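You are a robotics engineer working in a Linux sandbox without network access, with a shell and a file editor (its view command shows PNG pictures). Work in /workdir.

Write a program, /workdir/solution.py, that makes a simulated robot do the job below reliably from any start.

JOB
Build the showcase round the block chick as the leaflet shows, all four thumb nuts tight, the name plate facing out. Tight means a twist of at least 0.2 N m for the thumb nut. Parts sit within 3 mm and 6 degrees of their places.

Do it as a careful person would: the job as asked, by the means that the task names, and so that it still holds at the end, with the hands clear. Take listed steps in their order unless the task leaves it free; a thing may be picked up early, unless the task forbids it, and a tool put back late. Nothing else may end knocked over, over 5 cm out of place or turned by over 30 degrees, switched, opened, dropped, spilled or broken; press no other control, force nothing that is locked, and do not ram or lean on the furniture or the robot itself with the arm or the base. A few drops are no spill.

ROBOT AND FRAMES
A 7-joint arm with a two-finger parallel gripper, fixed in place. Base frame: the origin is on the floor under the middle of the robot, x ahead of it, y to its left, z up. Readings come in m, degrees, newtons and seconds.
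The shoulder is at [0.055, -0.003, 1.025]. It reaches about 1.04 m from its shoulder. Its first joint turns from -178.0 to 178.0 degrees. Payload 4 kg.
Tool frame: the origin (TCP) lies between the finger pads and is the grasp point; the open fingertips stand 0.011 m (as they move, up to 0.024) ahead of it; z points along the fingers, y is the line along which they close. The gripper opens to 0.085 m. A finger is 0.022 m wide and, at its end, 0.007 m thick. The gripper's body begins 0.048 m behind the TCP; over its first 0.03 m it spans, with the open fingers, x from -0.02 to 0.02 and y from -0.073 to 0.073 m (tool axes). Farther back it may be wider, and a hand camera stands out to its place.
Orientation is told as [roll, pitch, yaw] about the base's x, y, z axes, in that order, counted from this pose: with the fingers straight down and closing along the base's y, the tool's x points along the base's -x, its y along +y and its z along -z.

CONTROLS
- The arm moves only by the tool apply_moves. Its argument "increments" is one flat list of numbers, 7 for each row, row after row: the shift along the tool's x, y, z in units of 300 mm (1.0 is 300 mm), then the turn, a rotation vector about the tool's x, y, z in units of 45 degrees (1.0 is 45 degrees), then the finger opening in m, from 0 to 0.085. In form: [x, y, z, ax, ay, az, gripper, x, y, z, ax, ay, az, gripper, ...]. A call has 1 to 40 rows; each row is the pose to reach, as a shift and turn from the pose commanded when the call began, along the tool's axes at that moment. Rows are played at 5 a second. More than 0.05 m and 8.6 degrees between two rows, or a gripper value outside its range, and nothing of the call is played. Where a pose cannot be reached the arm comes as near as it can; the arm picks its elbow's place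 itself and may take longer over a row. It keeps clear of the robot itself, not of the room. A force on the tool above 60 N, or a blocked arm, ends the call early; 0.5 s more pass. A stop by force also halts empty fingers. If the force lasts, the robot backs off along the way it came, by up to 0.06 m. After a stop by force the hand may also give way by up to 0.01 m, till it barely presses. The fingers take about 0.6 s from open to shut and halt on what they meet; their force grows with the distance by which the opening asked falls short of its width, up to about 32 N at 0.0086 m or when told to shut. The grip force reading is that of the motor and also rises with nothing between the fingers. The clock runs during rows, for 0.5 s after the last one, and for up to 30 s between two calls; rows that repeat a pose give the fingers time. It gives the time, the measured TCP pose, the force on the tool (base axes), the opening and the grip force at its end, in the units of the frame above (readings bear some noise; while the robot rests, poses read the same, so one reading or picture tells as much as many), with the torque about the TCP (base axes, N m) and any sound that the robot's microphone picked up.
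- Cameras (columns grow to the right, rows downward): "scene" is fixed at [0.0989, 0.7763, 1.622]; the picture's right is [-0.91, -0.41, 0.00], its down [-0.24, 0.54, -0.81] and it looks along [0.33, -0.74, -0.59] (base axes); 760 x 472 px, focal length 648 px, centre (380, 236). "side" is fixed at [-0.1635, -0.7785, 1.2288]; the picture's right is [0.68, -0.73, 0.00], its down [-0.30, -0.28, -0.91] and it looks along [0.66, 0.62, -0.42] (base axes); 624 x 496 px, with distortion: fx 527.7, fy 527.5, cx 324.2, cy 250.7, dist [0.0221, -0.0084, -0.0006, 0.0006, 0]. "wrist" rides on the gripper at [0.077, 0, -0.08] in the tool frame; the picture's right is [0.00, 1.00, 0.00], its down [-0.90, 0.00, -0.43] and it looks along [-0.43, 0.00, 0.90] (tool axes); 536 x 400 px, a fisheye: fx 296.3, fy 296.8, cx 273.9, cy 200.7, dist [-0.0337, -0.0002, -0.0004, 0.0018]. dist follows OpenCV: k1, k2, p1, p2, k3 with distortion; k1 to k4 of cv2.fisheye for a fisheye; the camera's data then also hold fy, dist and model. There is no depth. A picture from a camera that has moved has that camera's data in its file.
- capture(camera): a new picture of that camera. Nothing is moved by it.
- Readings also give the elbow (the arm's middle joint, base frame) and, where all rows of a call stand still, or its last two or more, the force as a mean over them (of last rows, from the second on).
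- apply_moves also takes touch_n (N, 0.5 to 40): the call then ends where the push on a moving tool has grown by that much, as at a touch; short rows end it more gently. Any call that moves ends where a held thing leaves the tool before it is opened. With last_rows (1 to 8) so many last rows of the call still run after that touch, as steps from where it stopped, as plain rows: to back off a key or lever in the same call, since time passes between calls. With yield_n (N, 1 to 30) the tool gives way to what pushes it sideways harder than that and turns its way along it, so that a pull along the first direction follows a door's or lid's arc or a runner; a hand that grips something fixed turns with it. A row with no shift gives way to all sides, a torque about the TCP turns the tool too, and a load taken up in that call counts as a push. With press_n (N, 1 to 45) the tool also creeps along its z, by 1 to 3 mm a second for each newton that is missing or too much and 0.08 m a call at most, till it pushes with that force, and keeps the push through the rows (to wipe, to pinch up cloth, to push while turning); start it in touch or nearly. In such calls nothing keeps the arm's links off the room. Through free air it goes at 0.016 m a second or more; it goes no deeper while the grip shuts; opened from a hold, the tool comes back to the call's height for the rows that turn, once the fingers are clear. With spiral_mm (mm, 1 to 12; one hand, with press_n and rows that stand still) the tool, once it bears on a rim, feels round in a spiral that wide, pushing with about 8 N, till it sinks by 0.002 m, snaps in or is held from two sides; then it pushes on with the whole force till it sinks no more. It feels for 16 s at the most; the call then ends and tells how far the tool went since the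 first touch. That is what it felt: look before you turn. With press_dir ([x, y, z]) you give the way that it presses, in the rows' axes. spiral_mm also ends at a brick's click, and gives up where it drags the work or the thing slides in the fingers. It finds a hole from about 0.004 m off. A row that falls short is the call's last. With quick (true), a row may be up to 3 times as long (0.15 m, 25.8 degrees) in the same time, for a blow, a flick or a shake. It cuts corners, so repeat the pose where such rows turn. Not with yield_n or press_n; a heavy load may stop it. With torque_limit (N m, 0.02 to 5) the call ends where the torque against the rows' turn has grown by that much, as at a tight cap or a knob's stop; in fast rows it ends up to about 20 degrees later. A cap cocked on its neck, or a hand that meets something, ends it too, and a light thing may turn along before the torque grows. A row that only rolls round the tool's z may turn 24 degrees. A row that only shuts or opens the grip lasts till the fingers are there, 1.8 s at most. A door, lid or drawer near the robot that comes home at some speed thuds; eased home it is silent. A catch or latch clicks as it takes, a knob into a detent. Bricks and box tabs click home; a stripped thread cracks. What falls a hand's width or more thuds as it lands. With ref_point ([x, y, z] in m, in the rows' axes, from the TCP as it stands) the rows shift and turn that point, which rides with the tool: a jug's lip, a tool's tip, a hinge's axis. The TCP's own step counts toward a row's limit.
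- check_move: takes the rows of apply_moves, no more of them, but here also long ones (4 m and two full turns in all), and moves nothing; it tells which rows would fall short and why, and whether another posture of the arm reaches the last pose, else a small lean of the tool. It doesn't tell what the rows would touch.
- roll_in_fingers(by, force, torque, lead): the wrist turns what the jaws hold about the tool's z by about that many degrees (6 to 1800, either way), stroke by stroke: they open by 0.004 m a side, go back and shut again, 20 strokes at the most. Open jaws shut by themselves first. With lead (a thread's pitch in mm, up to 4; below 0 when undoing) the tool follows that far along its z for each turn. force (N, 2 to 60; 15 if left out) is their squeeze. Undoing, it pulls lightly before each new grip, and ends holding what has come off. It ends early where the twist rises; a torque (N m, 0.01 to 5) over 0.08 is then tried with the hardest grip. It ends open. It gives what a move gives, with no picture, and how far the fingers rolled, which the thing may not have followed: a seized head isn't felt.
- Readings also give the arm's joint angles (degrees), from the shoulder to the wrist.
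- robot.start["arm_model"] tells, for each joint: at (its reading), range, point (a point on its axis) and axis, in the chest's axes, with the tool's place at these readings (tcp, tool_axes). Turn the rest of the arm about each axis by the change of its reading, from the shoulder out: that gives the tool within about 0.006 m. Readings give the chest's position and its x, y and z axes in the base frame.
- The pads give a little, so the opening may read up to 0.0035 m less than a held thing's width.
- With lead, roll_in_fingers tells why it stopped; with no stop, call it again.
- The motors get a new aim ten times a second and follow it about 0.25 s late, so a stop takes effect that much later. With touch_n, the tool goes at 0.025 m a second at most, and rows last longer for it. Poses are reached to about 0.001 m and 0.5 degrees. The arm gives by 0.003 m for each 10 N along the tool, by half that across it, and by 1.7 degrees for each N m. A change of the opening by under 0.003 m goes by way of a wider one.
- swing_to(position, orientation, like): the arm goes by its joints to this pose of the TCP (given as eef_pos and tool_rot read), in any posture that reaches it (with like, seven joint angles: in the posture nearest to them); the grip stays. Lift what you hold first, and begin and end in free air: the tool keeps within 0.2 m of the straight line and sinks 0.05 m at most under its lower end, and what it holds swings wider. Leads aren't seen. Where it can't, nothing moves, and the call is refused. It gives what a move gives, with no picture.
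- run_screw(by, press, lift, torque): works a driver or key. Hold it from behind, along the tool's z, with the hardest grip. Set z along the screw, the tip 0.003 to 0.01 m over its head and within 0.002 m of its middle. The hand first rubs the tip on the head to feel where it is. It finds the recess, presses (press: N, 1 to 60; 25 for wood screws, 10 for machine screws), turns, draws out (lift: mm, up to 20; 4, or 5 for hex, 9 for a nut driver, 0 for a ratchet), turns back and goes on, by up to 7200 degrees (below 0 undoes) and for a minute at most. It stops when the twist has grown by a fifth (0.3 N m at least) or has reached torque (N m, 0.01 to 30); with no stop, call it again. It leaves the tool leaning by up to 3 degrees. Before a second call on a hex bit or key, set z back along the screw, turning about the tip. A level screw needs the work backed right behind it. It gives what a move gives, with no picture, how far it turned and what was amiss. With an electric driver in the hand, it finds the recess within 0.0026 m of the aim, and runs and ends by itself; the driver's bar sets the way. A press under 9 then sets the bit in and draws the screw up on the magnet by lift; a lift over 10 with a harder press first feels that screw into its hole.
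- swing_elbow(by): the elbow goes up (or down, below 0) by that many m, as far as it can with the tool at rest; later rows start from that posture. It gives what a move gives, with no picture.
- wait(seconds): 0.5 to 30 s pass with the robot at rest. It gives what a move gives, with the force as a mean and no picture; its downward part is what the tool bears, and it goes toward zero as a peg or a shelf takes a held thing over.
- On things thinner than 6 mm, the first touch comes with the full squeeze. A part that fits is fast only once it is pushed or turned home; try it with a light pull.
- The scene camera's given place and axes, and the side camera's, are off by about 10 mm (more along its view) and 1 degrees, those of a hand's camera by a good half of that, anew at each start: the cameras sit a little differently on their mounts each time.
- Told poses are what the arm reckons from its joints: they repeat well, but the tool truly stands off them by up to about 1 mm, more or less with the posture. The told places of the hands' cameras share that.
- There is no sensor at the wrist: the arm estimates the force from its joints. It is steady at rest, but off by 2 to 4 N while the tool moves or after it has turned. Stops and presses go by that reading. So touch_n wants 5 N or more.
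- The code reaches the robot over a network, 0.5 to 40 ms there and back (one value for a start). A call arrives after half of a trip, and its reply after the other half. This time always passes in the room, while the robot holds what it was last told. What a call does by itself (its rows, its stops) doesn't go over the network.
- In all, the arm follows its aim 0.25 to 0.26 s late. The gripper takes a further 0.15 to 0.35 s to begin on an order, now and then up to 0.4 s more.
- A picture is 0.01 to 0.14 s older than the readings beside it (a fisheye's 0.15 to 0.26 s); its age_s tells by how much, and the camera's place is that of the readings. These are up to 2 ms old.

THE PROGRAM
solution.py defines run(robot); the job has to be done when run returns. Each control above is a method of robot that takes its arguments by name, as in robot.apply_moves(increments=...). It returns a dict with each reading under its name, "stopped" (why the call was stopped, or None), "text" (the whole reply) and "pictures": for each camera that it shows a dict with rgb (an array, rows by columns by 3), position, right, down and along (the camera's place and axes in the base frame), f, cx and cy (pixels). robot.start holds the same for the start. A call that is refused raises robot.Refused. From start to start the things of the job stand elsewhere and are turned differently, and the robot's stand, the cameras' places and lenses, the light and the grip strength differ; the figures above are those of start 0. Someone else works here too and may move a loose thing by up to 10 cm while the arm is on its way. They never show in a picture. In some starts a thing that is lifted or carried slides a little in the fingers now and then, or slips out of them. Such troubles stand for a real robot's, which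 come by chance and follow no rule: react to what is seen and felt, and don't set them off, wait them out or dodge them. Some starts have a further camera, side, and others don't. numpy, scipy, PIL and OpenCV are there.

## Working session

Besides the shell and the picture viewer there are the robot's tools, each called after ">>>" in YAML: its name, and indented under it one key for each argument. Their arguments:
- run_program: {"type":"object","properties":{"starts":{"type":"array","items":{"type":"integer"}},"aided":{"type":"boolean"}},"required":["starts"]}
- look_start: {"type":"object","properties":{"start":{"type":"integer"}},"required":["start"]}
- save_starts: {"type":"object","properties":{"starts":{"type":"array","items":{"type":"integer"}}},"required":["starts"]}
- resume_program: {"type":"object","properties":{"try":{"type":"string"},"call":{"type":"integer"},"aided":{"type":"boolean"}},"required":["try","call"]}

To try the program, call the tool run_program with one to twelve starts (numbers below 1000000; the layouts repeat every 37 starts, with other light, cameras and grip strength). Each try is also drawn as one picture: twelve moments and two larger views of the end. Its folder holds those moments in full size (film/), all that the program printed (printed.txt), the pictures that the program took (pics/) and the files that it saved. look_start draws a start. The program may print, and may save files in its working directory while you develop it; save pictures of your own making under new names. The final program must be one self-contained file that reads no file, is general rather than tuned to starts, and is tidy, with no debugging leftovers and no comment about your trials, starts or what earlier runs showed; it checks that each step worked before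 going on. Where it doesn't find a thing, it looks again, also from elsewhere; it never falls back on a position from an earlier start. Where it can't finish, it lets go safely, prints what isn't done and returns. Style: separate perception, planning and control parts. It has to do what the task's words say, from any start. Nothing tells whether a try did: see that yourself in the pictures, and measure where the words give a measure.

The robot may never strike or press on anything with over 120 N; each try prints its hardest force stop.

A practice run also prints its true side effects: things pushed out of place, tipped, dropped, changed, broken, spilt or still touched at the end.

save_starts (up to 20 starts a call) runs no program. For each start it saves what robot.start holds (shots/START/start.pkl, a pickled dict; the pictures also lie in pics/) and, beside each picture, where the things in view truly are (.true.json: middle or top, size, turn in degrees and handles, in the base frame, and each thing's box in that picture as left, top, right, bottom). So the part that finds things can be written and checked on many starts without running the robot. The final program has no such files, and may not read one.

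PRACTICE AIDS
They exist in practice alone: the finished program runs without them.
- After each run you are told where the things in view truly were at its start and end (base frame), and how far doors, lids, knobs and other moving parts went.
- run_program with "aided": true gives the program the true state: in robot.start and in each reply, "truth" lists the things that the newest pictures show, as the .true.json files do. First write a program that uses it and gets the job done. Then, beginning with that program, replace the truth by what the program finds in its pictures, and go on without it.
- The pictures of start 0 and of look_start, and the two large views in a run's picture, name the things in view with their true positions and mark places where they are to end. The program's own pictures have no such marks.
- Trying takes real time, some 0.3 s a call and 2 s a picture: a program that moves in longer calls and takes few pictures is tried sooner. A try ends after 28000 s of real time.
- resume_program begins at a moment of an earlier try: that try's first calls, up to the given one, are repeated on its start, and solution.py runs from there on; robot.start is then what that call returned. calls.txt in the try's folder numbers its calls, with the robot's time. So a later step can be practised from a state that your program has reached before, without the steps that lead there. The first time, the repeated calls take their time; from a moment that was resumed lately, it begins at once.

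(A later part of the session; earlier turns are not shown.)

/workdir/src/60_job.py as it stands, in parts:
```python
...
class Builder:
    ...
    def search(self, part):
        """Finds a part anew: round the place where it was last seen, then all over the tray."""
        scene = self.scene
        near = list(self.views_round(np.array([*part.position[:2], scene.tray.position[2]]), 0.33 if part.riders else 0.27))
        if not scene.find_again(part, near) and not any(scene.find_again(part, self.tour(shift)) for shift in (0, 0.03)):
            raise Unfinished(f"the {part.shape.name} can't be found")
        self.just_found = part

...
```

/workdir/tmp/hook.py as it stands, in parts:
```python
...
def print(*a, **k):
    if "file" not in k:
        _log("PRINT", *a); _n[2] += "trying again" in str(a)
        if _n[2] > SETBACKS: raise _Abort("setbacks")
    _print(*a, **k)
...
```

```bash
cd /workdir; cat src/40_planning.py
```

```text
# ======================================================================== planning

SHOULDER = np.array([0.06, 0.0, 1.0248])
UPPER_ARM, FOREARM, WRIST_TO_TCP = 0.4208, 0.3145, 0.3095
NEAREST, FARTHEST = 0.255, 0.729  # the wrist's distance from the shoulder
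DOWN = about("y", 180)
STAND_OFF = 0.06
HEADROOM = 0.015
LEAFLET_FOOT, LEAFLET_SLOPE = 0.185, 60  # the space behind the tray in which the leaflet may stand
LEANS = (0, 10, -10, 20, -20, 30, -30, 40, -40)
ALL_ROUND, SQUARE = range(0, 360, 15), range(0, 360, 90)
NOTHING = np.zeros((0, 3))


def tool_pose(position, heading, lean=0):
    """The hand points down, with its camera opposite to the heading; it leans away from the camera's side."""
    return upright(position, heading) @ DOWN @ about("y", lean)


def wrist_of(tool):
    return backed(tool, WRIST_TO_TCP)[:3, 3] - SHOULDER


def azimuth_of(tool):
    x, y, _ = wrist_of(tool)
    return np.degrees(np.arctan2(y, x))


def roll_of(tool):
    """About the angle that the last joint has at this pose."""
    return wrap(yaw_of(tool) - azimuth_of(tool) + 180)


def in_reach(tool):
    wrist = wrist_of(tool)
    span, azimuth = np.linalg.norm(wrist), np.arctan2(wrist[1], wrist[0])
    if not NEAREST < span < FARTHEST:
        return False
    rise = np.arcsin(wrist[2] / span) - np.arccos((span ** 2 + FOREARM ** 2 - UPPER_ARM ** 2) / (2 * span * FOREARM))
    forearm = np.array([np.cos(rise) * np.cos(azimuth), np.cos(rise) * np.sin(azimuth), np.sin(rise)])
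    return forearm @ tool[:3, 2] > np.cos(np.radians(114))


def reaching(tool, pivot):
    """The pose, tilted about a point of the tool frame as far as it takes to bring a far wrist into reach."""
    tilted = tool
    for _ in range(6):
        excess = np.linalg.norm(wrist_of(tilted)) - FARTHEST
        if excess < 0:
            break
        frame = upright(carry(tool, pivot), azimuth_of(tilted))
        tilted = frame @ about("y", -min(2.5, np.degrees((excess + 0.3 * MM) / WRIST_TO_TCP))) @ inverse(frame) @ tilted
    return tilted


def stand_off(tool):
    return reaching(backed(tool, STAND_OFF), np.zeros(3))


def viewpoint(target, heading, lean, height):
    """A pose in reach from which the camera looks at the target, or as near to it as can be."""
    for pull in np.arange(0, 0.3, 0.01):
        tool = tool_pose(target, heading, lean)
        sight = tool[:3, :3] @ CAMERA_AXIS
        tool = shifted(tool, sight * height / sight[2] - tool[:3, :3] @ CAMERA_PLACE)
        outward = wrist_of(tool) * (1, 1, 0)
        tool = shifted(tool, -pull * outward / np.linalg.norm(outward))
        excess = roll_of(tool) - np.clip(roll_of(tool), -155, 155)
        if in_reach(tool) and abs(excess) < 5:
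            break
        heading -= excess
    return tool


def steps(start, goal, length=0.045, angle=8.0):
    count = int(np.ceil(max(distance(start, goal) / length, np.linalg.norm(turn_between(start, goal)) / angle, 1e-6)))
    return [blend(start, goal, (k + 1) / count) for k in range(count)]


def swung(frame, angle, centre):
    """The pose turned about the vertical through a point."""
    return upright(centre, angle) @ shifted(frame, -centre)


class Grip:
    """How a shape may be held: the width between the pads, and the choices, the best first, of the fingertips' height
    over its underside, the hand's heading, its lean about the closing line, and its offset sideways (mm, degrees)."""

    def __init__(self, shape, width, tips, headings, leans=LEANS, offsets=(0,)):
        self.shape, self.width, self.headings = shape, width * MM, headings
        self.released = min(WIDEST, self.width + 12 * MM)
        self.styles = sorted(
            ((1 if shape in (PANE, PLATE) else 8) * rank + 0.06 * abs(lean) + 0.15 * abs(offset) + 0.15 * (18 - play),
             min(WIDEST, self.width + play * MM), height * MM, lean, offset * MM)
            for rank, height in enumerate(tips) for lean in leans for offset in offsets for play in (18, 9))

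    def grasp(self, heading, tips, lean, offset):
        """The tool's pose in the part's frame."""
        depth = np.clip((self.shape.height - tips) / 2, 8 * MM, 18 * MM)
        height = tips + FINGER_HALF_WIDTH * abs(np.sin(np.radians(lean))) + depth * np.cos(np.radians(lean))
        return backed(about("z", heading) @ tool_pose((offset, 0, height), 0, lean), tip_lead(self.width) - depth)


GRIPS = {grip.shape: grip for grip in (
    Grip(BASE, 8, [25], SQUARE, (0,)),
    Grip(BEARING, 41, [2.5, 8.2], ALL_ROUND, offsets=(0, 5, -5)),
    Grip(TURNTABLE, 45.5, [8.2], ALL_ROUND, LEANS[:7]),
    Grip(CHICK, 24.5, [35.5], (90, 270)),
    Grip(POST, 22, [66], SQUARE),
    Grip(PANE, 4, [67, 52], (0, 180), LEANS[:5]),
    Grip(LID, 33, [15], SQUARE, (0, 10, 20)),
    Grip(NUT, 26.4, [3, 8.2], ALL_ROUND, offsets=(0, 4, -4, 7, -7)),
    Grip(PLATE, 72, [11, 17], (90,), range(0, -31, -5), (0, -4, -7)))}


class Seat:
    """A part's place on the base (mm, degrees), how far over it the part begins to enter, and the things that guide it."""

    def __init__(self, place, depth, guides=(), yaw=0):
        self.local, self.depth = upright(np.array(place) * MM, yaw), depth * MM
        self.guides = [(shape, pose(np.array(at) * MM)) for shape, at in guides]


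ROD_TIPS = [(ROD_TIP, (x, y, ROD_TOP)) for x, y in ROD_PLACES]
POSTS = [(POST, (x, y, 18)) for x, y in ROD_PLACES]
LEAFLET = [
    (BEARING, [Seat((0, 0, 21.5), 19.5)]),
    (TURNTABLE, [Seat((0, 0, 32), 9.5)]),
    (CHICK, [Seat((0, 0, 50), 8.5, [(TURNTABLE, (0, 0, 32))])]),
    (POST, [Seat(POSTS[k][1], 116, [ROD_TIPS[k]]) for k in range(4)]),
    (PANE, [Seat((*np.add(ROD_PLACES[k], ROD_PLACES[k - 1]) / 2, 22), 96, [POSTS[k], POSTS[k - 1]], 90 * (k + 1)) for k in range(4)]),
    (LID, [Seat((0, 0, 118), 16, ROD_TIPS)]),
    (NUT, [Seat((*ROD_PLACES[k], 132), 1.7, [ROD_TIPS[k]]) for k in range(4)]),
    (PLATE, [Seat((0, SLOT_Y, 18), 8, [(SLOT, (0, 0, 0))])])]


class Room:
    """Where the hand can be among the given things."""

    def __init__(self, scene, things):
        self.scene = scene
        self.points = np.vstack([carry(thing.pose, thing.shape.skin) for thing in things if not thing.held])
        self.ceiling = max(self.points[:, 2].max(), scene.tray.position[2] + ROD_TOP * MM) + HEADROOM
        self.costs, self.patches = {}, {}

    def over(self, tool, load=NOTHING):
        """The pose, raised till the hand and its load (points in the tool frame) pass over everything."""
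        lowest = carry(tool, np.vstack([hand_corners(0, 0).reshape(-1, 3), load]))[:, 2].min()
        return reaching(raised(tool, max(0, self.ceiling - lowest)), foot_of(load))

    def near(self, position):
        cell = tuple(np.round(position[:2] / 0.04))
        if cell not in self.patches:
            self.patches[cell] = self.points[np.linalg.norm(self.points[:, :2] - np.multiply(cell, 0.04), axis=1) < 0.21]
        return self.patches[cell]

    def crowding(self, tool, opening, width):
        """0 with ample room round the hand; infinite where it would touch something."""
        corners = carry(tool, hand_corners(opening, width))
        heights = (corners[..., 2] - self.scene.ground(corners)).min(1)
        if heights.min() < MM:
            return np.inf
        points = self.near(tool[:3, 3])
        points = carry(inverse(tool), points[points[:, 2] > corners[..., 2].min() - MM])
        points[:, 1] = abs(points[:, 1])
        points = points[(abs(points[:, 0] - 0.025) < 0.095) & (points[:, 1] < 0.09) & (points[:, 2] < 0.031)]
        gaps = []
        for bounds in hand_boxes(opening, width):
            gaps.append(np.sqrt(np.sum((points - np.clip(points, bounds[::2], bounds[1::2])) ** 2, 1).min(initial=1)))
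            if gaps[-1] < (MM if len(gaps) <= 2 else 2 * MM):
                return np.inf
        fingers, body = min(gaps[:2]), min(*gaps[2:], *heights[2:])
        _, behind, height = carry(inverse(self.scene.tray.pose), corners[3:].reshape(-1, 3)).T
        intrusion = np.max(behind - LEAFLET_FOOT - height / np.tan(np.radians(LEAFLET_SLOPE)))
        return 4 * (ramp(fingers, 7 * MM, MM) ** 2 + ramp(body, 16 * MM, 2 * MM) ** 2 + (max(0, intrusion + 0.01) / 0.03) ** 2)

    def cost(self, tool, opening, width, load, rise=0.025):
        """The cost of taking or leaving a load at this pose, which it has to move straight to from a height of rise."""
        key = (np.round(tool, 5) + 0.0).tobytes(), opening
        if key not in self.costs:
            cost = self.crowding(tool, opening, width) if in_reach(tool) else np.inf
            if cost < np.inf:
                entry = reaching(raised(tool, rise), foot_of(load))
                cost += 1.5 * np.linalg.norm(turn_between(tool, entry)) + ramp(abs(roll_of(tool)), 145, 180)
                cost += 0 if in_reach(entry) and in_reach(self.over(tool, load)) else np.inf
            self.costs[key] = cost
        return self.costs[key]

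    def route(self, start, roll, goal, load):
        """Rows up from the start, across over everything, and down to the goal; roll is the last joint's angle."""
        if np.linalg.norm(goal[:2, 3] - start[:2, 3]) < 5 * MM and np.linalg.norm(turn_between(start, goal)) < 5:
            return steps(start, goal, 0.02)
        first, last = self.over(start, load), self.over(goal, load)
        turn = roll_of(goal) - roll + wrap(azimuth_of(goal) - azimuth_of(start))
        turn += wrap(yaw_of(goal) - yaw_of(start) - turn)
        unturned = swung(last, -turn, last[:3, 3])
        angle = np.hypot(turn, np.linalg.norm(turn_between(first, unturned)))
        count = int(max(distance(first, last) / 0.044, angle / 8)) + 1
        across = [blend(first, unturned, (k + 1) / count) for k in range(count)]
        across = [self.over(swung(tool, turn * (k + 1) / count, tool[:3, 3]), load) for k, tool in enumerate(across)]
        up = steps(start, first) + [first] if distance(start, first) > MM else []
        return up + across + ([last] + steps(last, goal) if distance(last, goal) > MM else [])

    def free_spots(self, part):
        """Places on the mat where the part can stand with room all round, the nearest first."""
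        u, v = np.meshgrid(*(np.arange(-half + 45, half - 44, 15) * MM for half in TRAY_HALF))
        spots = carry(self.scene.tray.pose, np.stack([u.ravel(), v.ravel(), 0 * u.ravel()], 1))
        room = cKDTree(self.points[:, :2]).query(spots[:, :2])[0] - part.shape.radius
        worth = np.minimum(room, 0.05) - 0.05 * np.linalg.norm(spots - part.position, axis=1)
        return [spots[k] for k in np.argsort(-worth) if room[k] > 0.01 and in_reach(tool_pose(spots[k] + 0.03 * UP, 0))][:3]


def load_of(shape, grasp):
    """The corners of a held shape, in the tool frame."""
    return carry(inverse(grasp), shape.corners)


def foot_of(load):
    """The middle of the load's farthest end, in the tool frame."""
    return load[load[:, 2] > load[:, 2].mean()].mean(0) if len(load) else np.zeros(3)


def footing(scene, part):
    """The pose by which a part is grasped: a flat round one is taken as lying on the ground, square to the tray."""
    if part.shape in (NUT, BEARING):
        return upright([*part.middle[:2], scene.ground(part.middle)], yaw_of(scene.tray.pose))
    return part.pose


def turns_of(shape):
    """The turns about its upright axis that leave a part the same."""
    return [about("z", angle) for angle in range(0, 360, 360 if shape is PLATE else shape.repeat or 15)]


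def best_placing(room, grip, grasp, targets, roll):
    """Of the targets, rows (pose, rise), the cheapest to leave the part at: its cost, its number and the turn."""
    load, best = load_of(grip.shape, grasp), (np.inf, None, None)
    for number, (place, rise) in enumerate(targets):
        for turn in turns_of(grip.shape):
            tool = place @ turn @ grasp
            cost = room.cost(tool, grip.released, grip.width, load, rise) + abs(roll_of(tool) - roll) / 300
            if grip.shape is NUT and rise:
                cost += abs(roll_of(tool) - 140) / 100
            if grip.shape is PLATE and rise:
                cost += max(room.crowding(raised(tool, beside_lid), grip.width, grip.width) for beside_lid in (0.07, 0.08))
            if cost < best[0]:
                best = cost, number, turn
    return best


def best_grasp(room, part, targets, roll, plain=False):
    """The cheapest way to take the part to one of the targets: its cost, the grasp and the opening."""
    grip, place, best = GRIPS[part.shape], footing(room.scene, part), (np.inf, None, None)
    for price, opening, tips, lean, offset in grip.styles:
        if price >= best[0] or (plain and (lean or tips > grip.styles[0][2])):
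            continue
        options, unturned = [], grip.grasp(0, tips, lean, offset)
        for heading in grip.headings:
            grasp = about("z", heading) @ unturned
            cost = room.cost(place @ grasp, opening, grip.width, load_of(part.shape, grasp))
            if cost < best[0]:
                roll_there = roll_of(place @ grasp)
                cost += price + abs(roll_there - roll) / 300 + 0.02 * tilt_of(place @ grasp @ DOWN)
                options.append((cost, roll_there, grasp))
        for cost, roll_there, grasp in sorted(options, key=lambda option: option[0])[:3]:
            if cost < best[0]:
                cost += best_placing(room, grip, grasp, targets, roll_there)[0]
                best = min(best, (cost, grasp, opening), key=lambda option: option[0])
    return best


def spot_targets(room, part):
    yaws = range(0, 360, 45) if part.shape.repeat else [0]
    return [(upright(spot, yaw_of(room.scene.tray.pose) + yaw), 0) for spot in room.free_spots(part) for yaw in yaws]


def finished_case(base):
    return [Part(BASE, base)] + [Part(shape, base @ seat.local) for shape, seats in LEAFLET[3:7] for seat in seats]


def gap_to_base(base, thing):
    """How far a thing stays from the outline of the base at this pose."""
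    points, outline = carry(inverse(base) @ thing.pose, thing.shape.skin)[:, :2], BASE.solids[0]
    return np.min(np.max(np.maximum(outline[0:4:2] - points, points - outline[1:4:2]), 1))


def best_base_place(scene):
    """Where to slide the base, by 4 cm at most, so that all rods are in reach and the hand can get at the name plate.

    Gives the pose and the small parts that lie in the way.
    """
    base, plate, options = scene.base, scene.all(PLATE)[0], []
    gaps = {thing: gap_to_base(base.pose, thing) for thing in scene.without(base)}
    gaps = {thing: min(gap - MM, 14 * MM) for thing, gap in gaps.items() if gap < 0.06}
    for length, angle in [(0, 0)] + [(length, angle) for length in (20, 29, 38) for angle in range(0, 360, 20)]:
        place = shifted(base.pose, carry(about("z", yaw_of(scene.tray.pose) + angle), [length * MM, 0, 0]))
        in_the_way = [thing for thing, gap in gaps.items() if gap_to_base(place, thing) < gap]
        if all(thing.shape in (NUT, BEARING, CHICK) for thing in in_the_way):
            span = max(np.linalg.norm(wrist_of(tool_pose(carry(place, np.array([x, y, 165]) * MM), 0))) for x, y in ROD_PLACES)
            cost = 1.5 * len(in_the_way) + (0.5 + length / 60) * (length > 0) + (max(0, span - 0.69) / 0.016) ** 2
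            options.append((cost, place, in_the_way))
    slot, best = dict(LEAFLET)[PLATE][0], (np.inf, base.pose, [])
    for cost, place, in_the_way in sorted(options, key=lambda option: option[0]):
        if cost + 3.3 < best[0]:
            room = Room(scene, [scene.tray, *scene.holders, *finished_case(place)])
            cost += min(50, best_grasp(room, plate, [(place @ slot.local, slot.depth)], 0)[0])
            best = min(best, (cost, place, in_the_way), key=lambda option: option[0])
    return best[1:]
```

```bash
cd /workdir; cat src/30_perception.py
```

```text
# ======================================================================== perception

MAT_COLOUR = np.array([84.0, 106.0, 132.0])
NOMINAL_MAT_HEIGHT = 0.75

# Expected errors of a pose: its shift along (m) and its turn about (degrees) the three axes.
FLAT = (0.01, 0.01, 1e-5, 1e-3, 1e-3, 10)
LOOSE = (0.01, 0.01, 0.005, 15, 15, 15)
NEARLY_FLAT = (0.01, 0.01, 0.001, 0.7, 0.7, 10)
ON_BASE = (1e-3, 1e-3, 1e-5, 1e-3, 1e-3, 1)
# The same for a held part, along the tool's axes.
FIRM = (1e-3, 2e-4, 3e-4, 0.2, 0.3, 0.5)
SLID = (1.5e-3, 2e-4, 4e-3, 0.3, 2, 0.7)
HANGING = (2e-3, 1e-3, 4e-3, 2, 5, 1)


class Part:
    """A thing at a pose. riders: the shapes that are mounted on it, each with its pose in the part's frame."""

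    def __init__(self, shape, place, riders=(), held=False):
        self.shape, self.pose, self.riders, self.held = shape, place, list(riders), held
        self.quality, self.edges_seen = 0.0, 0

    def at(self, place):
        return Part(self.shape, place, self.riders, self.held)

    @property
    def members(self):
        return [self, *(Part(shape, self.pose @ local) for shape, local in self.riders)]

    @property
    def position(self):
        return self.pose[:3, 3]

    @property
    def middle(self):
        return carry(self.pose, self.shape.height / 2 * UP)

    @property
    def recognised(self):
        return self.quality >= (0.42 if self.riders else self.shape.agreement)

    def merit(self, edges_due):
        """The share of its edges that were found, less where the pose hides some that ought to show."""
        return self.quality * min(1, self.edges_seen / max(1, edges_due))


class Camera:
    """What all pictures of the wrist camera share: the error of its mount and its colour balance."""

    def __init__(self):
        self.mount = np.eye(4)
        self.gains = np.ones(3, np.float32)

    def balance(self, views):
        pixels = np.vstack([view.rgb[view.colour("blue") > 0.9] for view in views])
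        if len(pixels) > 1000:
            self.gains = (MAT_COLOUR / np.median(pixels, 0)).astype(np.float32)
        for view in views:
            view.develop()


class View:
    """A picture of the wrist camera, a fisheye."""

    def __init__(self, picture, camera, opening):
        self.camera, self.rgb = camera, picture["rgb"]
        left, _, right = np.linalg.svd(np.array([picture["right"], picture["down"], picture["along"]], float).T)
        self.told = pose(picture["position"], left @ right)
        self.focal = np.array([picture["f"], picture.get("fy", picture["f"])])
        self.centre = np.array([picture["cx"], picture["cy"]])
        self.distortion = np.array(picture["dist"])
        self.opening = opening
        self.develop()

    @property
    def frame(self):
        return self.told @ self.camera.mount

    def develop(self):
        rgb = np.float32(self.rgb) * self.camera.gains
        self.image = np.dstack([rgb, 400 * (rgb[..., 1] - rgb[..., 2]) / (rgb.sum(2) + 60)])
        self.colours = {}
        self.free = self.clear_of_fingers()

    def clear_of_fingers(self):
        free = np.zeros(self.rgb.shape[:2], np.uint8)
        cv2.circle(free, tuple(int(c) for c in self.centre), 295, 1, -1)
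        axes = np.array([[0, 1, 0], np.cross(CAMERA_AXIS, [0, 1, 0]), CAMERA_AXIS]).T
        tool = self.told @ inverse(pose(CAMERA_PLACE, axes))
        for corners in hand_corners(self.opening, self.opening)[:4].reshape(-1, 8, 3):
            cv2.fillConvexPoly(free, cv2.convexHull(self.project(carry(tool, corners)).astype(np.int32)), 0)
        return cv2.erode(free, np.ones((7, 7)), borderValue=0).astype(np.float32)

    def project(self, points):
        local = carry(inverse(self.frame), points)
        radius = np.hypot(local[..., 0], local[..., 1]) + 1e-12
        angle = np.arctan2(radius, local[..., 2])
        bent = angle * np.polyval([*self.distortion[::-1], 1], np.minimum(angle, 1.3) ** 2)
        return self.centre + self.focal * local[..., :2] * (bent / radius)[..., None]

    def colour(self, name):
        """How well each pixel has the named colour, from 0 to 1."""
        if name not in self.colours:
            red, green, blue, _ = cv2.split(cv2.GaussianBlur(self.image, (0, 0), 0.6))
            total = red + green + blue + 20
            redness, yellowness = (red - green) / total, (green - blue) / total
            grey = ramp(np.hypot(redness + 0.007, yellowness), 0.04, 0.02)
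            self.colours[name] = {
                "blue": lambda: ramp(yellowness, -0.025, -0.05) * ramp(redness, 0, -0.025),
                "dark": lambda: grey * ramp(total, 460, 380),
                "white": lambda: grey * ramp(total, 360, 440),
                "brown": lambda: ramp(abs(redness - 0.11), 0.07, 0.045) * ramp(abs(yellowness - 0.09), 0.07, 0.05),
                "gold": lambda: ramp(yellowness, 0.1, 0.14) * ramp(yellowness - redness, 0.03, 0.07),
                "red": lambda: ramp(redness - yellowness, 0.1, 0.2),
                "mint": lambda: ramp(redness, -0.01, -0.025) * ramp(yellowness, -0.03, -0.01) * ramp(total, 460, 580),
            }[name]().astype(np.float32)
        return self.colours[name]


def sample(image, pixels, how=cv2.INTER_LINEAR):
    pixels = np.float32(pixels)
    if pixels.ndim == 2:
        return sample(image, pixels[None], how)[0]
    return cv2.remap(image, pixels[..., 0], pixels[..., 1], how)


def pierced(solids, eye, points, beyond=False):
    """Which of the lines from the eye to the points (or on beyond them) pass through one of the solids."""
    way = (points - eye + 1e-9)[:, None]
    lower, upper = (solids[:, 0:6:2] - eye) / way, (solids[:, 1:6:2] - eye) / way
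    enter, leave = np.minimum(lower, upper).max(2), np.maximum(lower, upper).min(2)
    offset = eye[:2] - (solids[:, 0:4:2] + solids[:, 1:4:2]) / 2
    square = np.sum(way[..., :2] ** 2, 2)
    nearest = -np.sum(way[..., :2] * offset, 2) / square
    spare = nearest ** 2 - (np.sum(offset ** 2, 1) - ((solids[:, 1] - solids[:, 0]) / 2) ** 2) / square
    half = np.where(solids[:, 6] > 0, np.sign(spare) * np.sqrt(abs(spare)), np.inf)
    enter, leave = np.maximum(enter, nearest - half), np.minimum(leave, nearest + half)
    return np.any((enter < leave) & (beyond | (enter < 1)), 1)


def unhidden(view, points, parts):
    eye = view.frame[:3, 3]
    shown = sample(view.free, view.project(points)) > 0.99
    for part in parts:
        if shown.any() and (part.held or not part.shape.clear):
            back = inverse(part.pose)
            shown[shown] = ~pierced(part.shape.solids, carry(back, eye), carry(back, points[shown]))
    return shown


def visible_edges(view, part, others):
    edges = part.shape.held_edges if part.held else part.shape.edges
    eye = carry(inverse(part.pose), view.frame[:3, 3])
    sight = eye - edges[:, :3]
    first, second = (np.sum(sight * edges[:, k:k + 3], 1) / np.linalg.norm(sight, axis=1) for k in (3, 6))
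    shows = (first * second < 0) | ((first > 0) & (edges[:, 13] > 0))
    edges = edges[shows & (np.hypot(first, second) > (0.05 if part.held else 0.25))]
    if len(edges) and part.shape.one_colour:
        edges = edges[~pierced(part.shape.solids, eye, edges[:, :3] + 1.5 * MM * (edges[:, 3:6] + edges[:, 6:9]), True)]
    if len(edges):
        sight = eye - edges[:, :3]
        lifted = edges[:, :3] + 1.5 * MM * sight / np.linalg.norm(sight, axis=1)[:, None] + 0.2 * MM * edges[:, 6:9]
        edges = edges[unhidden(view, carry(part.pose, lifted), {part, *others})]
    return edges


def measure_edges(view, part, others, reach):
    """Seeks the part's edges within reach pixels of where they are expected.

    Gives for each visible sample its point, the pixels that it moves across the edge for each metre
    along the base's axes, and how many pixels off the edge lies (nan where there is none).
    """
    edges = visible_edges(view, part, others)
    if not len(edges):
        return np.zeros((0, 3)), np.zeros((0, 3)), np.zeros(0)
    points, axes = carry(part.pose, edges[:, :3]), part.pose[:3, :3]
    pixels = view.project(points)
    slopes = np.stack([view.project(points + 1e-5 * step) - pixels for step in np.eye(3)], 2) / 1e-5
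    along = np.einsum("nij,nj->ni", slopes, np.cross(edges[:, 3:6], edges[:, 6:9]) @ axes.T)
    along /= np.linalg.norm(along, axis=1)[:, None] + 1e-9
    across = along[:, ::-1] * (-1, 1)
    across *= np.sign(np.einsum("ni,nij,nj->n", across, slopes, edges[:, 6:9] @ axes.T))[:, None]
    steps = np.arange(-reach - 1, reach + 1.01, 0.5)
    line = pixels[:, None] + steps[:, None] * across[:, None]
    profile = sum(sample(view.image, line + k * along[:, None], cv2.INTER_CUBIC) for k in (-1, 0, 1)) / 3
    change, mix, steps = profile[:, :-2] - profile[:, 2:], edges[:, 9:13], steps[1:-1]
    fall = np.where(mix.any(1)[:, None], np.einsum("nsc,nc->ns", change, mix), 0.6 * np.linalg.norm(change, axis=2))
    peaks = (fall[:, 1:-1] >= fall[:, :-2]) & (fall[:, 1:-1] >= fall[:, 2:])
    best = 1 + np.argmax(peaks * fall[:, 1:-1] * np.exp(-0.5 * (steps[1:-1] / reach) ** 2), 1)
    before, peak, after = (fall[np.arange(len(edges)), best + k] for k in (-1, 0, 1))
    offsets = steps[best] + 0.25 * (before - after) / np.minimum(before - 2 * peak + after, -1e-6)
    found = (peak > 4) & (peak >= before) & (peak >= after)
    return points, np.einsum("ni,nij->nj", across, slopes), np.where(found, offsets, np.nan)


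def marks_seen(part, views):
    """How well the part's marks show their colour, from 0 to 1."""
    if not part.shape.marks:
        return 0
    colour, points = part.shape.marks
    points = carry(part.pose, np.array(points) * MM)
    values = np.concatenate([sample(view.colour(colour), view.project(points))[unhidden(view, points, [part])] for view in views])
    return values.sum() / (len(values) + 1)


def lettering(plate, view):
    """The share of dark print on the front of the name plate."""
    x, z = np.meshgrid(np.arange(-26, 26, 0.5), np.arange(9, 24, 0.5))
    face = carry(plate.pose, np.stack([x, 0 * x - 2.3, z], -1) * MM)
    brightness = sample(view.image, view.project(face))[..., :2].sum(2)
    return np.mean(brightness < 0.82 * np.percentile(brightness, 75, axis=0))


def twist(values):
    return pose(values[:3], Rotation.from_rotvec(values[3:6]).as_matrix())


def robust_solution(jacobian, offsets, weights, spread, so_far, scale):
    step = np.zeros(len(spread))
    for _ in range(5):
        weighted = jacobian.T * weights / (1 + ((offsets - jacobian @ step) / scale) ** 2)
        step = np.linalg.solve(weighted @ jacobian + np.diag(spread ** -2.0), weighted @ offsets - so_far / spread ** 2)
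    return step


def fit(parts, views, others=(), errors=FLAT, reaches=(6, 4, 2.5, 2), axes=np.eye(3), calibrate=False):
    """Moves the parts till their edges agree with the pictures, and notes each one's share of edges found.

    errors hold along the given axes. With calibrate, the camera's mount and the parts' common height are fitted too.
    """
    to_radians = np.array([1, 1, 1, *np.radians([1, 1, 1])])
    shared = np.array([0.005] * 3 + [0.01] * 3 + [0.02]) * (1 if calibrate else 1e-6)
    posture = np.array([5e-4] * 3 + [1e-3] * 3) * (1 if len(views) > 1 else 1e-4)
    spread = np.concatenate([np.tile(errors * to_radians, len(parts)), np.tile(posture, len(views)), shared])
    so_far, first_view = np.zeros(len(spread)), 6 * len(parts)
    for reach in reaches:
        rows, owners = [], []
        members = [(p, member) for p, part in enumerate(parts) for member in part.members]
        for p, member in members:
            for v, view in enumerate(views):
                points, slopes, offsets = measure_edges(view, member, [*(each for _, each in members), *others], reach)
                eye, eye_axes = view.frame[:3, 3], view.frame[:3, :3]
                row = np.zeros((len(points), len(spread) + 2))
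                row[:, 6 * p:6 * p + 6] = np.hstack([slopes @ axes, np.cross(points - parts[p].position, slopes) @ axes])
                row[:, -9:-3] = -np.hstack([slopes @ eye_axes, np.cross(points - eye, slopes) @ eye_axes])
                row[:, first_view + 6 * v:first_view + 6 * v + 6] = row[:, -9:-3]
                row[:, -3], row[:, -2], row[:, -1] = slopes[:, 2], offsets, 4 * min(1, 25 / max(1, len(points)))
                rows.append(row)
                owners += [p] * len(points)
        rows, owners = np.vstack(rows), np.array(owners)
        found = rows[np.isfinite(rows[:, -2])]
        step = robust_solution(found[:, :-2], found[:, -2], found[:, -1], spread, so_far, reach / 4)
        step_of_parts = step[:first_view].reshape(-1, 6)
        so_far[:first_view] += step[:first_view]
        so_far[-7:] += step[-7:]
        agree = np.nan_to_num(abs(rows[:, -2] - rows[:, :-2] @ step), nan=9) < 1
        for p, (part, values) in enumerate(zip(parts, step_of_parts)):
            turn = twist(np.concatenate([axes @ values[:3], axes @ values[3:]]))
            part.pose = pose(part.position + turn[:3, 3] + step[-1] * UP, turn[:3, :3] @ part.pose[:3, :3])
            part.edges_seen = np.sum(owners == p)
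            part.quality = agree[owners == p].sum() / max(12, part.edges_seen)
        if calibrate:
            views[0].camera.mount = views[0].camera.mount @ twist(step[-7:-1])


class Map:
    """The table from above: the mean of what the pictures show at a given height over each cell."""

    def __init__(self, views, frame, half, cell=0.002):
        self.views, self.frame, self.cell = views, frame, cell
        x, y = np.meshgrid(*(np.arange(-h, h, cell) for h in half))
        self.cells = carry(frame, np.stack([x, y, 0 * x], -1))
        self.layers = {}

    def layer(self, colour, height):
        if (colour, height) not in self.layers:
            points, total, weight = self.cells + height * MM * UP, 0, 1e-6
            for view in self.views:
                pixels = view.project(points)
                share = sample(view.free, pixels) / np.sum((points - view.frame[:3, 3]) ** 2, 2)
                total, weight = total + share * sample(view.colour(colour), pixels), weight + share
            self.layers[colour, height] = np.float32(total / weight)
        return self.layers[colour, height]

    def matches(self, shape, count, yaws=None):
        """The poses at which the shape's pattern fits best, with their scores, the best first."""
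        half = int((shape.radius + 0.02) / self.cell)
        x, y = np.meshgrid(*[np.arange(-half, half + 1) * self.cell / MM] * 2)
        if yaws is None:
            yaws = np.arange(0, max(1, shape.repeat), np.clip(np.degrees(1.5 * self.cell / shape.radius), 2.5, 15))
        best, best_yaw = np.full(self.cells.shape[:2], -1.0), np.zeros(self.cells.shape[:2])
        for yaw in yaws:
            cos, sin, score = np.cos(np.radians(yaw)), np.sin(np.radians(yaw)), 0
            for colour, height, weight, region in shape.pattern:
                kernel = np.float32(region(cos * x + sin * y, cos * y - sin * x))
                score = score + cv2.filter2D(self.layer(colour, height), -1, kernel * weight / kernel.sum(),
                                             borderType=cv2.BORDER_CONSTANT)
            best_yaw[score > best] = yaw
            best = np.maximum(best, score)
        found = []
        for _ in range(count):
            cell = np.unravel_index(best.argmax(), best.shape)
            found.append((best[cell], upright(self.cells[cell], yaw_of(self.frame) + best_yaw[cell])))
            best[np.linalg.norm(self.cells - self.cells[cell], axis=2) < 0.022] = -1
        return found


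def rough_tray(picture):
    """The tray's pose to within some centimetres, from the blue of its mat in a fixed camera's picture."""
    x, y = np.meshgrid(*[np.arange(-1.1, 1.1, 0.005)] * 2)
    cells = np.stack([x, y, 0 * x + NOMINAL_MAT_HEIGHT], -1)
    local = (cells - picture["position"]) @ np.array([picture["right"], picture["down"], picture["along"]]).T
    pixels = local[..., :2] / np.maximum(local[..., 2:], 1e-3) * picture["f"] + (picture["cx"], picture["cy"])
    red, green, blue = cv2.split(sample(cv2.GaussianBlur(np.float32(picture["rgb"]), (0, 0), 1), pixels))
    total = red + green + blue + 30
    mat = cells[((blue - red) / total > 0.09) & ((blue - green) / total > 0.03)]
    options = []
    for yaw in np.arange(0, 180, 1.5):
        turned = carry(about("z", -yaw), mat)
        counts = np.histogram2d(turned[:, 0], turned[:, 1], bins=320, range=[(-1.6, 1.6)] * 2)[0]
        size = (TRAY_HALF[1] // 5 - 1, TRAY_HALF[0] // 5)
        cover = cv2.GaussianBlur(cv2.boxFilter(np.float32(counts), -1, size, normalize=False), (0, 0), 1.5)
        middle = np.array(np.unravel_index(cover.argmax(), cover.shape)) * 0.01 - 1.595
        options.append((cover.max(), about("z", yaw) @ pose((*middle, NOMINAL_MAT_HEIGHT))))
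    tray = max(options, key=lambda option: option[0])[1]
    return tray if tray[:2, 1] @ tray[:2, 3] > 0 else tray @ about("z", 180)
```

```bash
cd /workdir; python3 - <<'E'
import re,glob
for d in sorted(glob.glob('runs/01[0-5]*')):
    try: L=open(d+'/log.txt').read().split('\n')
    except: continue
    out=[]
    for l in L:
        m=re.search(r'^ *([\d.]+) .*hand (\w+( plate)?) .*d\[([^\]]*)\]',l)
        if m:
            v=[float(x) for x in m.group(4).split()]
            if abs(v[2])>2 or abs(v[0])>2.5: out.append(f"{m.group(1)}:{m.group(2)} {v[0]},{v[2]}")
        if 'left the tool' in l: out.append(l.split()[0]+':OUT')
    print(d,out)
E
```

```text
runs/010_start1 ['71.8:bearing -0.3,10.1', '93.2:turntable -0.2,8.0', '115.4:chick 0.5,6.8', '137.3:post -1.4,2.9']
runs/010_start13 ['74.8:bearing 0.5,9.4', '95.3:turntable -0.3,8.6', '117.5:chick -3.0,6.0', '135.6:post -1.1,5.3']
runs/010_start29 ['74.5:bearing 1.0,10.6', '82.9:bearing -0.0,8.8', '120.9:turntable -0.2,8.4', '158.6:chick -1.4,8.0', '176.7:post -1.9,2.1']
runs/010_start8 ['113.8:bearing 0.1,9.5', '134.5:turntable 0.2,4.1', '171.5:chick 0.9,5.5', '189.5:post -2.4,3.8']
runs/011_start20 ['76.2:bearing 0.1,11.2', '96.6:turntable -0.3,8.5', '114.4:chick -1.6,7.2', '121.9:chick -0.3,4.1', '139.2:post -1.4,5.1', '161.2:post -1.8,5.3', '182.3:post -1.6,4.5', '204.3:post -1.7,2.4', '229.8:pane 2.2,8.8', '254.5:pane -2.1,8.7', '279.2:pane 1.2,5.0', '302.1:pane 2.5,8.3', '323.6:OUT', '343.0:lid -0.5,8.9']
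runs/011_start33 ['88.5:bearing -0.8,-3.5', '109.6:turntable 0.5,8.7', '134.0:chick -0.0,9.1', '152.3:post -0.4,8.1', '175.6:post 1.6,4.4', '199.0:post -1.9,3.9', '223.5:post 2.1,4.6', '246.7:pane -1.3,9.5', '268.9:pane 1.7,9.9', '293.3:pane 1.9,10.1', '315.9:pane -1.6,5.6', '338.1:lid -0.2,8.6', '360.8:nut 7.1,-1.7', '403.8:nut 4.4,4.7']
runs/011_start5 ['61.0:bearing -2.9,-4.2', '81.8:turntable -0.4,9.0', '101.5:chick -3.7,4.4', '119.1:post -1.6,5.6', '125.4:post -2.3,5.4', '149.6:post -1.6,5.4', '170.8:post -2.1,5.1', '176.9:post -2.9,3.9', '200.2:post 1.9,4.6', '223.4:pane -1.4,6.5', '233.9:pane -4.5,2.1', '510.6:pane -0.1,2.7', '644.5:pane 0.3,2.5', '655.0:pane -0.3,5.4', '797.7:pane -0.4,3.4', '808.1:pane -0.2,3.2', '954.3:pane -0.2,2.9', '963.4:pane -0.4,5.1', '1102.9:pane -0.0,2.9', '1114.3:pane -0.3,4.2', '1126.5:pane -0.3,3.8']
runs/011_start8 ['98.7:OUT', '121.8:bearing -1.8,-2.2', '142.6:turntable -0.0,8.9', '181.0:chick -3.6,3.5', '198.6:post -0.7,-3.6', '346.7:post -3.8,-1.2', '356.1:post 1.2,-4.2', '489.9:post -1.6,-5.8', '637.5:post -2.9,1.1', '647.0:post -3.8,-3.2', '786.2:post 1.3,12.7', '795.9:post -0.4,-6.6', '948.5:post 2.3,4.6', '972.3:post -2.2,4.9', '978.8:post -2.4,4.8', '1002.2:post -2.6,3.4', '1026.7:pane -1.7,16.7', '1037.6:pane 0.1,9.7', '1189.9:pane -0.2,4.6', '1200.4:pane 0.0,5.4', '1353.8:pane 0.5,5.8', '1364.4:pane 0.0,5.5', '1536.2:pane -0.2,7.5', '1547.2:pane 0.4,7.3', '1873.2:pane -0.2,7.3', '1884.2:pane -0.2,6.8', '2041.0:pane 0.3,8.2']
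runs/013_start13 ['118.7:name plate -4.1,-0.6', '135.9:name plate -4.2,-1.1', '143.7:name plate -3.6,-0.6']
runs/013_start2 ['80.6:name plate -8.8,1.2', '98.3:name plate -7.7,0.9', '114.9:name plate -4.5,-0.0', '196.6:name plate -4.8,1.4']
runs/013_start36 ['140.2:name plate 1.9,-2.4', '153.1:name plate -9.4,3.8']
runs/013_start8 ['108.2:name plate -7.7,-1.6', '116.9:name plate -7.9,-0.5', '152.0:name plate -7.1,-2.6', '172.4:name plate 3.7,-0.8', '215.1:OUT']
runs/014_start0 ['321.3:nut 2.9,0.2']
runs/014_start13 ['84.6:name plate -1.7,-2.8']
runs/014_start2 []
runs/014_start36 ['60.6:nut -3.9,4.5', '85.5:nut 3.0,0.2', '129.0:name plate 0.8,-2.2', '268.2:nut 0.6,-2.1']
runs/015_start0 ['218.8:pane 1.1,-11.1', '289.0:pane -2.0,-2.2', '321.4:pane 0.4,6.6', '347.3:pane -0.4,9.1', '367.1:OUT']
runs/015_start13 []
runs/015_start20 ['72.9:OUT', '129.5:OUT', '193.2:post 0.4,17.1', '215.2:OUT']
runs/015_start8 ['280.7:pane 0.3,-9.5', '311.1:pane 0.5,-8.6', '353.0:pane 0.1,-5.2']
```

```bash
cd /workdir; ls runs/015_start0/film runs/015_start20/film; ls runs/015_start0/v0[6-7]* | head -20; cat tmp/show.py; cat tmp/lib.py
```

```text
runs/015_start0/film:
00_0s.png
01_22s.png
02_53s.png
03_75s.png
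04_100s.png
05_129s.png
06_154s.png
07_194s.png
08_244s.png
09_309s.png
10_362s.png
11_428s.png

runs/015_start20/film:
00_0s.png
01_21s.png
02_53s.png
03_76s.png
04_93s.png
05_114s.png
06_128s.png
07_152s.png
08_181s.png
09_219s.png
10_248s.png
11_279s.png
runs/015_start0/v060_turned.pkl
runs/015_start0/v061_aim.pkl
runs/015_start0/v062_turned.pkl
runs/015_start0/v063_turned.pkl
runs/015_start0/v064_seen_in.pkl
runs/015_start0/v065_grasp.pkl
runs/015_start0/v066_view_from.pkl
runs/015_start0/v067_view_from.pkl
runs/015_start0/v068_view_from.pkl
runs/015_start0/v069_view_from.pkl
runs/015_start0/v070_view_from.pkl
runs/015_start0/v071_view_from.pkl
runs/015_start0/v072_view_from.pkl
runs/015_start0/v073_view_from.pkl
runs/015_start0/v074_view_from.pkl
runs/015_start0/v075_view_from.pkl
runs/015_start0/v076_view_from.pkl
runs/015_start0/v077_view_from.pkl
runs/015_start0/v078_view_from.pkl
runs/015_start0/v079_view_from.pkl
exec(open('tmp/lib.py').read())
ims=[]
for a in sys.argv[2:]:
    d,n=a.split(':'); r=pickle.load(open(glob.glob(f'runs/{d}/v{int(n):03d}*.pkl')[0],'rb')); im=r['pictures']['wrist']['rgb'][:,:,::-1].copy()
    cv2.putText(im,a,(4,16),0,0.6,(255,0,255),1); ims.append(im)
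mosaic(ims,int(sys.argv[1]))
import glob,json,pickle,time,sys
exec(''.join(open(f).read() for f in sorted(glob.glob('/workdir/src/*.py'))))
np.set_printoptions(precision=2,suppress=True,linewidth=170)
def truth(s): return json.load(open(glob.glob(f'/workdir/shots/{s%37}/pics/*scene*.true.json')[0]))['things']
def start(s): return pickle.load(open(f'/workdir/shots/{s%37}/start.pkl','rb'))
def load(pat,cam):
    V=[]
    for f in sorted(glob.glob(pat)):
        r=pickle.load(open(f,'rb')); p=r['pictures']['wrist']; a=r.get('arm') or p.get('arm') or {'opening':0.085}
        v=View(p,cam,a['opening']); v.arm=a; v.truth=r.get('truth'); v.name=f.split('/')[-1][:-4]; V.append(v)
    return V
def draw(v,parts,others=(),sc=2,half=None):
    im=cv2.resize(np.clip(v.image[...,:3]*(0.6+0.4*v.free[...,None]),0,255).astype(np.uint8)[:,:,::-1],None,fx=sc,fy=sc,interpolation=cv2.INTER_CUBIC); A=[]
    for part in parts:
        P,_,o=measure_edges(v,part,[*parts,*others],2)
        if not len(P): continue
        uv=(v.project(P)+0.5)*sc-0.5; A.append(uv)
        for p,e in zip(uv,o): cv2.circle(im,(int(p[0]*16),int(p[1]*16)),14,(0,255,0) if abs(e)<1 else (255,0,255),-1,cv2.LINE_AA,4)
    if half:
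        c=np.vstack(A).mean(0) if A else np.array([half,half]); im=cv2.getRectSubPix(im,(2*half,2*half),(float(c[0]),float(c[1])))
    return im
def mosaic(ims,cols,f='/workdir/tmp/m.png'):
    ims=list(ims)
    while len(ims)%cols: ims.append(ims[0]*0)
    cv2.imwrite(f,np.vstack([np.hstack(ims[i:i+cols]) for i in range(0,len(ims),cols)]))
def mountstr(c): return str(np.r_[c.mount[:3,3]*1000,Rotation.from_matrix(c.mount[:3,:3]).as_rotvec(degrees=True)])
def persp(v,c,half,n=260,parts=()):
    pos=v.frame[:3,3]; d=c-pos; D=np.linalg.norm(d); d/=D; r=np.cross(d,[0,0,1.]); r/=np.linalg.norm(r); dn=np.cross(d,r)
    g=np.linspace(-half,half,n); X,Y=np.meshgrid(g,g); P=c+X[...,None]*r+Y[...,None]*dn
    im=np.clip(sample(v.image,v.project(P),cv2.INTER_CUBIC)[...,:3],0,255).astype(np.uint8)[:,:,::-1].copy()
    for part in parts:
        Q,_,o=measure_edges(v,part,parts,2); Q=Q-pos; Q=Q*(D/(Q@d))[:,None]
        for x,y,e in zip(Q@r,Q@dn,o): cv2.circle(im,(int((x/half+1)/2*(n-1)*16),int((y/half+1)/2*(n-1)*16)),16,(0,255,0) if abs(e)<1 else (255,0,255),-1,cv2.LINE_AA,4)
    cv2.putText(im,'az%d el%d d%d'%(np.degrees(np.arctan2(-d[1],-d[0])),np.degrees(np.arcsin(-d[2])),D*1000),(4,14),0,0.5,(255,0,255),1); return im
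def zoom(V,c,half,k=6,parts=(),n=260):
    c=np.array(c,float); L=sorted((np.linalg.norm(c-v.frame[:3,3]),i) for i,v in enumerate(V) if sample(v.free,v.project(c[None]))[0]>0.5)
    ims=[persp(V[i],c,half,n,parts) for _,i in L[:k]]
    return ims+[np.zeros((n,n,3),np.uint8)]*(k-len(ims))
NAMES=dict(base=BASE,lid=LID,turntable=TURNTABLE,post=POST,pane=PANE,bearing=BEARING,plate=PLATE,nut=NUT,chick=CHICK)
def trueparts(T):
    out=[]
    for t in T:
        for n,sh in NAMES.items():
            if n in t['name']: p=Part(sh,upright([*t['centre'][:2],t['centre'][2]-sh.height/2],t['yaw'])@pose([0,{'base':0.01,'chick':-0.004}.get(n,0),0])); p.t=t; out.append(p)
    return out
def calibrated(s,pat=None):
    cam=Camera(); V=load(pat or f'/workdir/runs/008_start{s}/v*.pkl',cam); cam.balance(V); parts=trueparts(truth(s))
    big=[p for p in parts if p.shape in(BASE,LID,TURNTABLE)]; fit(big,V,reaches=(12,9,6,4,3,2,2),calibrate=True,errors=(1e-3,1e-3,1e-5,1e-3,1e-3,1))
    return cam,V,parts

def tune(make,par,cases,rounds=3,errors=FLAT):
    """cases: (part, views, others); Gauss-Newton on the dimensions by finite differences of a robust score"""
    def score(par):
        sh=make(**par); t=[]
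        for p,V,O in cases:
            q=Part(sh,p.pose.copy()); fit([q],V,O,errors=errors,reaches=(2.5,2.5))
            t+=[np.exp(-0.5*(np.nan_to_num(measure_edges(v,q,O,2.5)[2],nan=9)/0.6)**2) for v in V]
        return np.concatenate(t).mean()
    best=score(par); print('start',round(best,3))
    for d in (2,1,0.5,0.25)[-rounds:]:
        for k in par:
            for sg in (1,-1):
                while True:
                    t=dict(par); t[k]+=sg*d; s=score(t)
                    if s>best+1e-4: best,par=s,t
                    else: break
    print(round(best,3),par); return par
def near(V,p,k=8):
    return sorted([v for v in V if sample(v.free,v.project(p.position[None]))[0]>0.5],key=lambda v:np.linalg.norm(v.frame[:3,3]-p.position))[:k]
def run_views(d,pat='v*'):
    cam=Camera(); V=[]
    for f in sorted(glob.glob(f'/workdir/runs/{d}/{pat}.pkl')):
        r=pickle.load(open(f,'rb')); st=r['state']; v=View(r['pictures']['wrist'],cam,r['arm']['opening']); v.state=st; v.truth=r['truth']; v.name=f.split('/')[-1][:-4]; V.append(v)
    last=pickle.load(open(sorted(glob.glob(f'/workdir/runs/{d}/v*.pkl'))[-1],'rb'))['state']; cam.mount=last['mount']; cam.gains=last['gains']
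    for v in V: v.develop()
    return V
def scene_of(v):
    st=v.state; sc=Scene(st['tray']); sc.camera=v.camera; sc.calibrated=True
    for n,p,pl,h in sorted(st['parts'],key=lambda r:r[2]):
        if pl: sc.base.riders.append((NAMES[n],inverse(sc.base.pose)@p)) if sc.all(BASE) else 0
        else: sc.parts.append(Part(NAMES[n],p,held=h))
    sc.holders=[Part(HOLDERS[NAMES[n]],p) for n,p in st['holders']]; return sc
def terr(part,T):
    T=T['things'] if isinstance(T,dict) else T
    C=[t for t in T if any(k in t['name'] and s is part.shape for k,s in NAMES.items())]
    if not C: return np.full(3,np.nan),0
    c=carry(part.pose,[0,{BASE:-0.01,CHICK:0.004}.get(part.shape,0),part.shape.height/2]); t=min(C,key=lambda t:np.linalg.norm(t['centre']-c))
    return (c-t['centre'])*1000,t['tilt']
```

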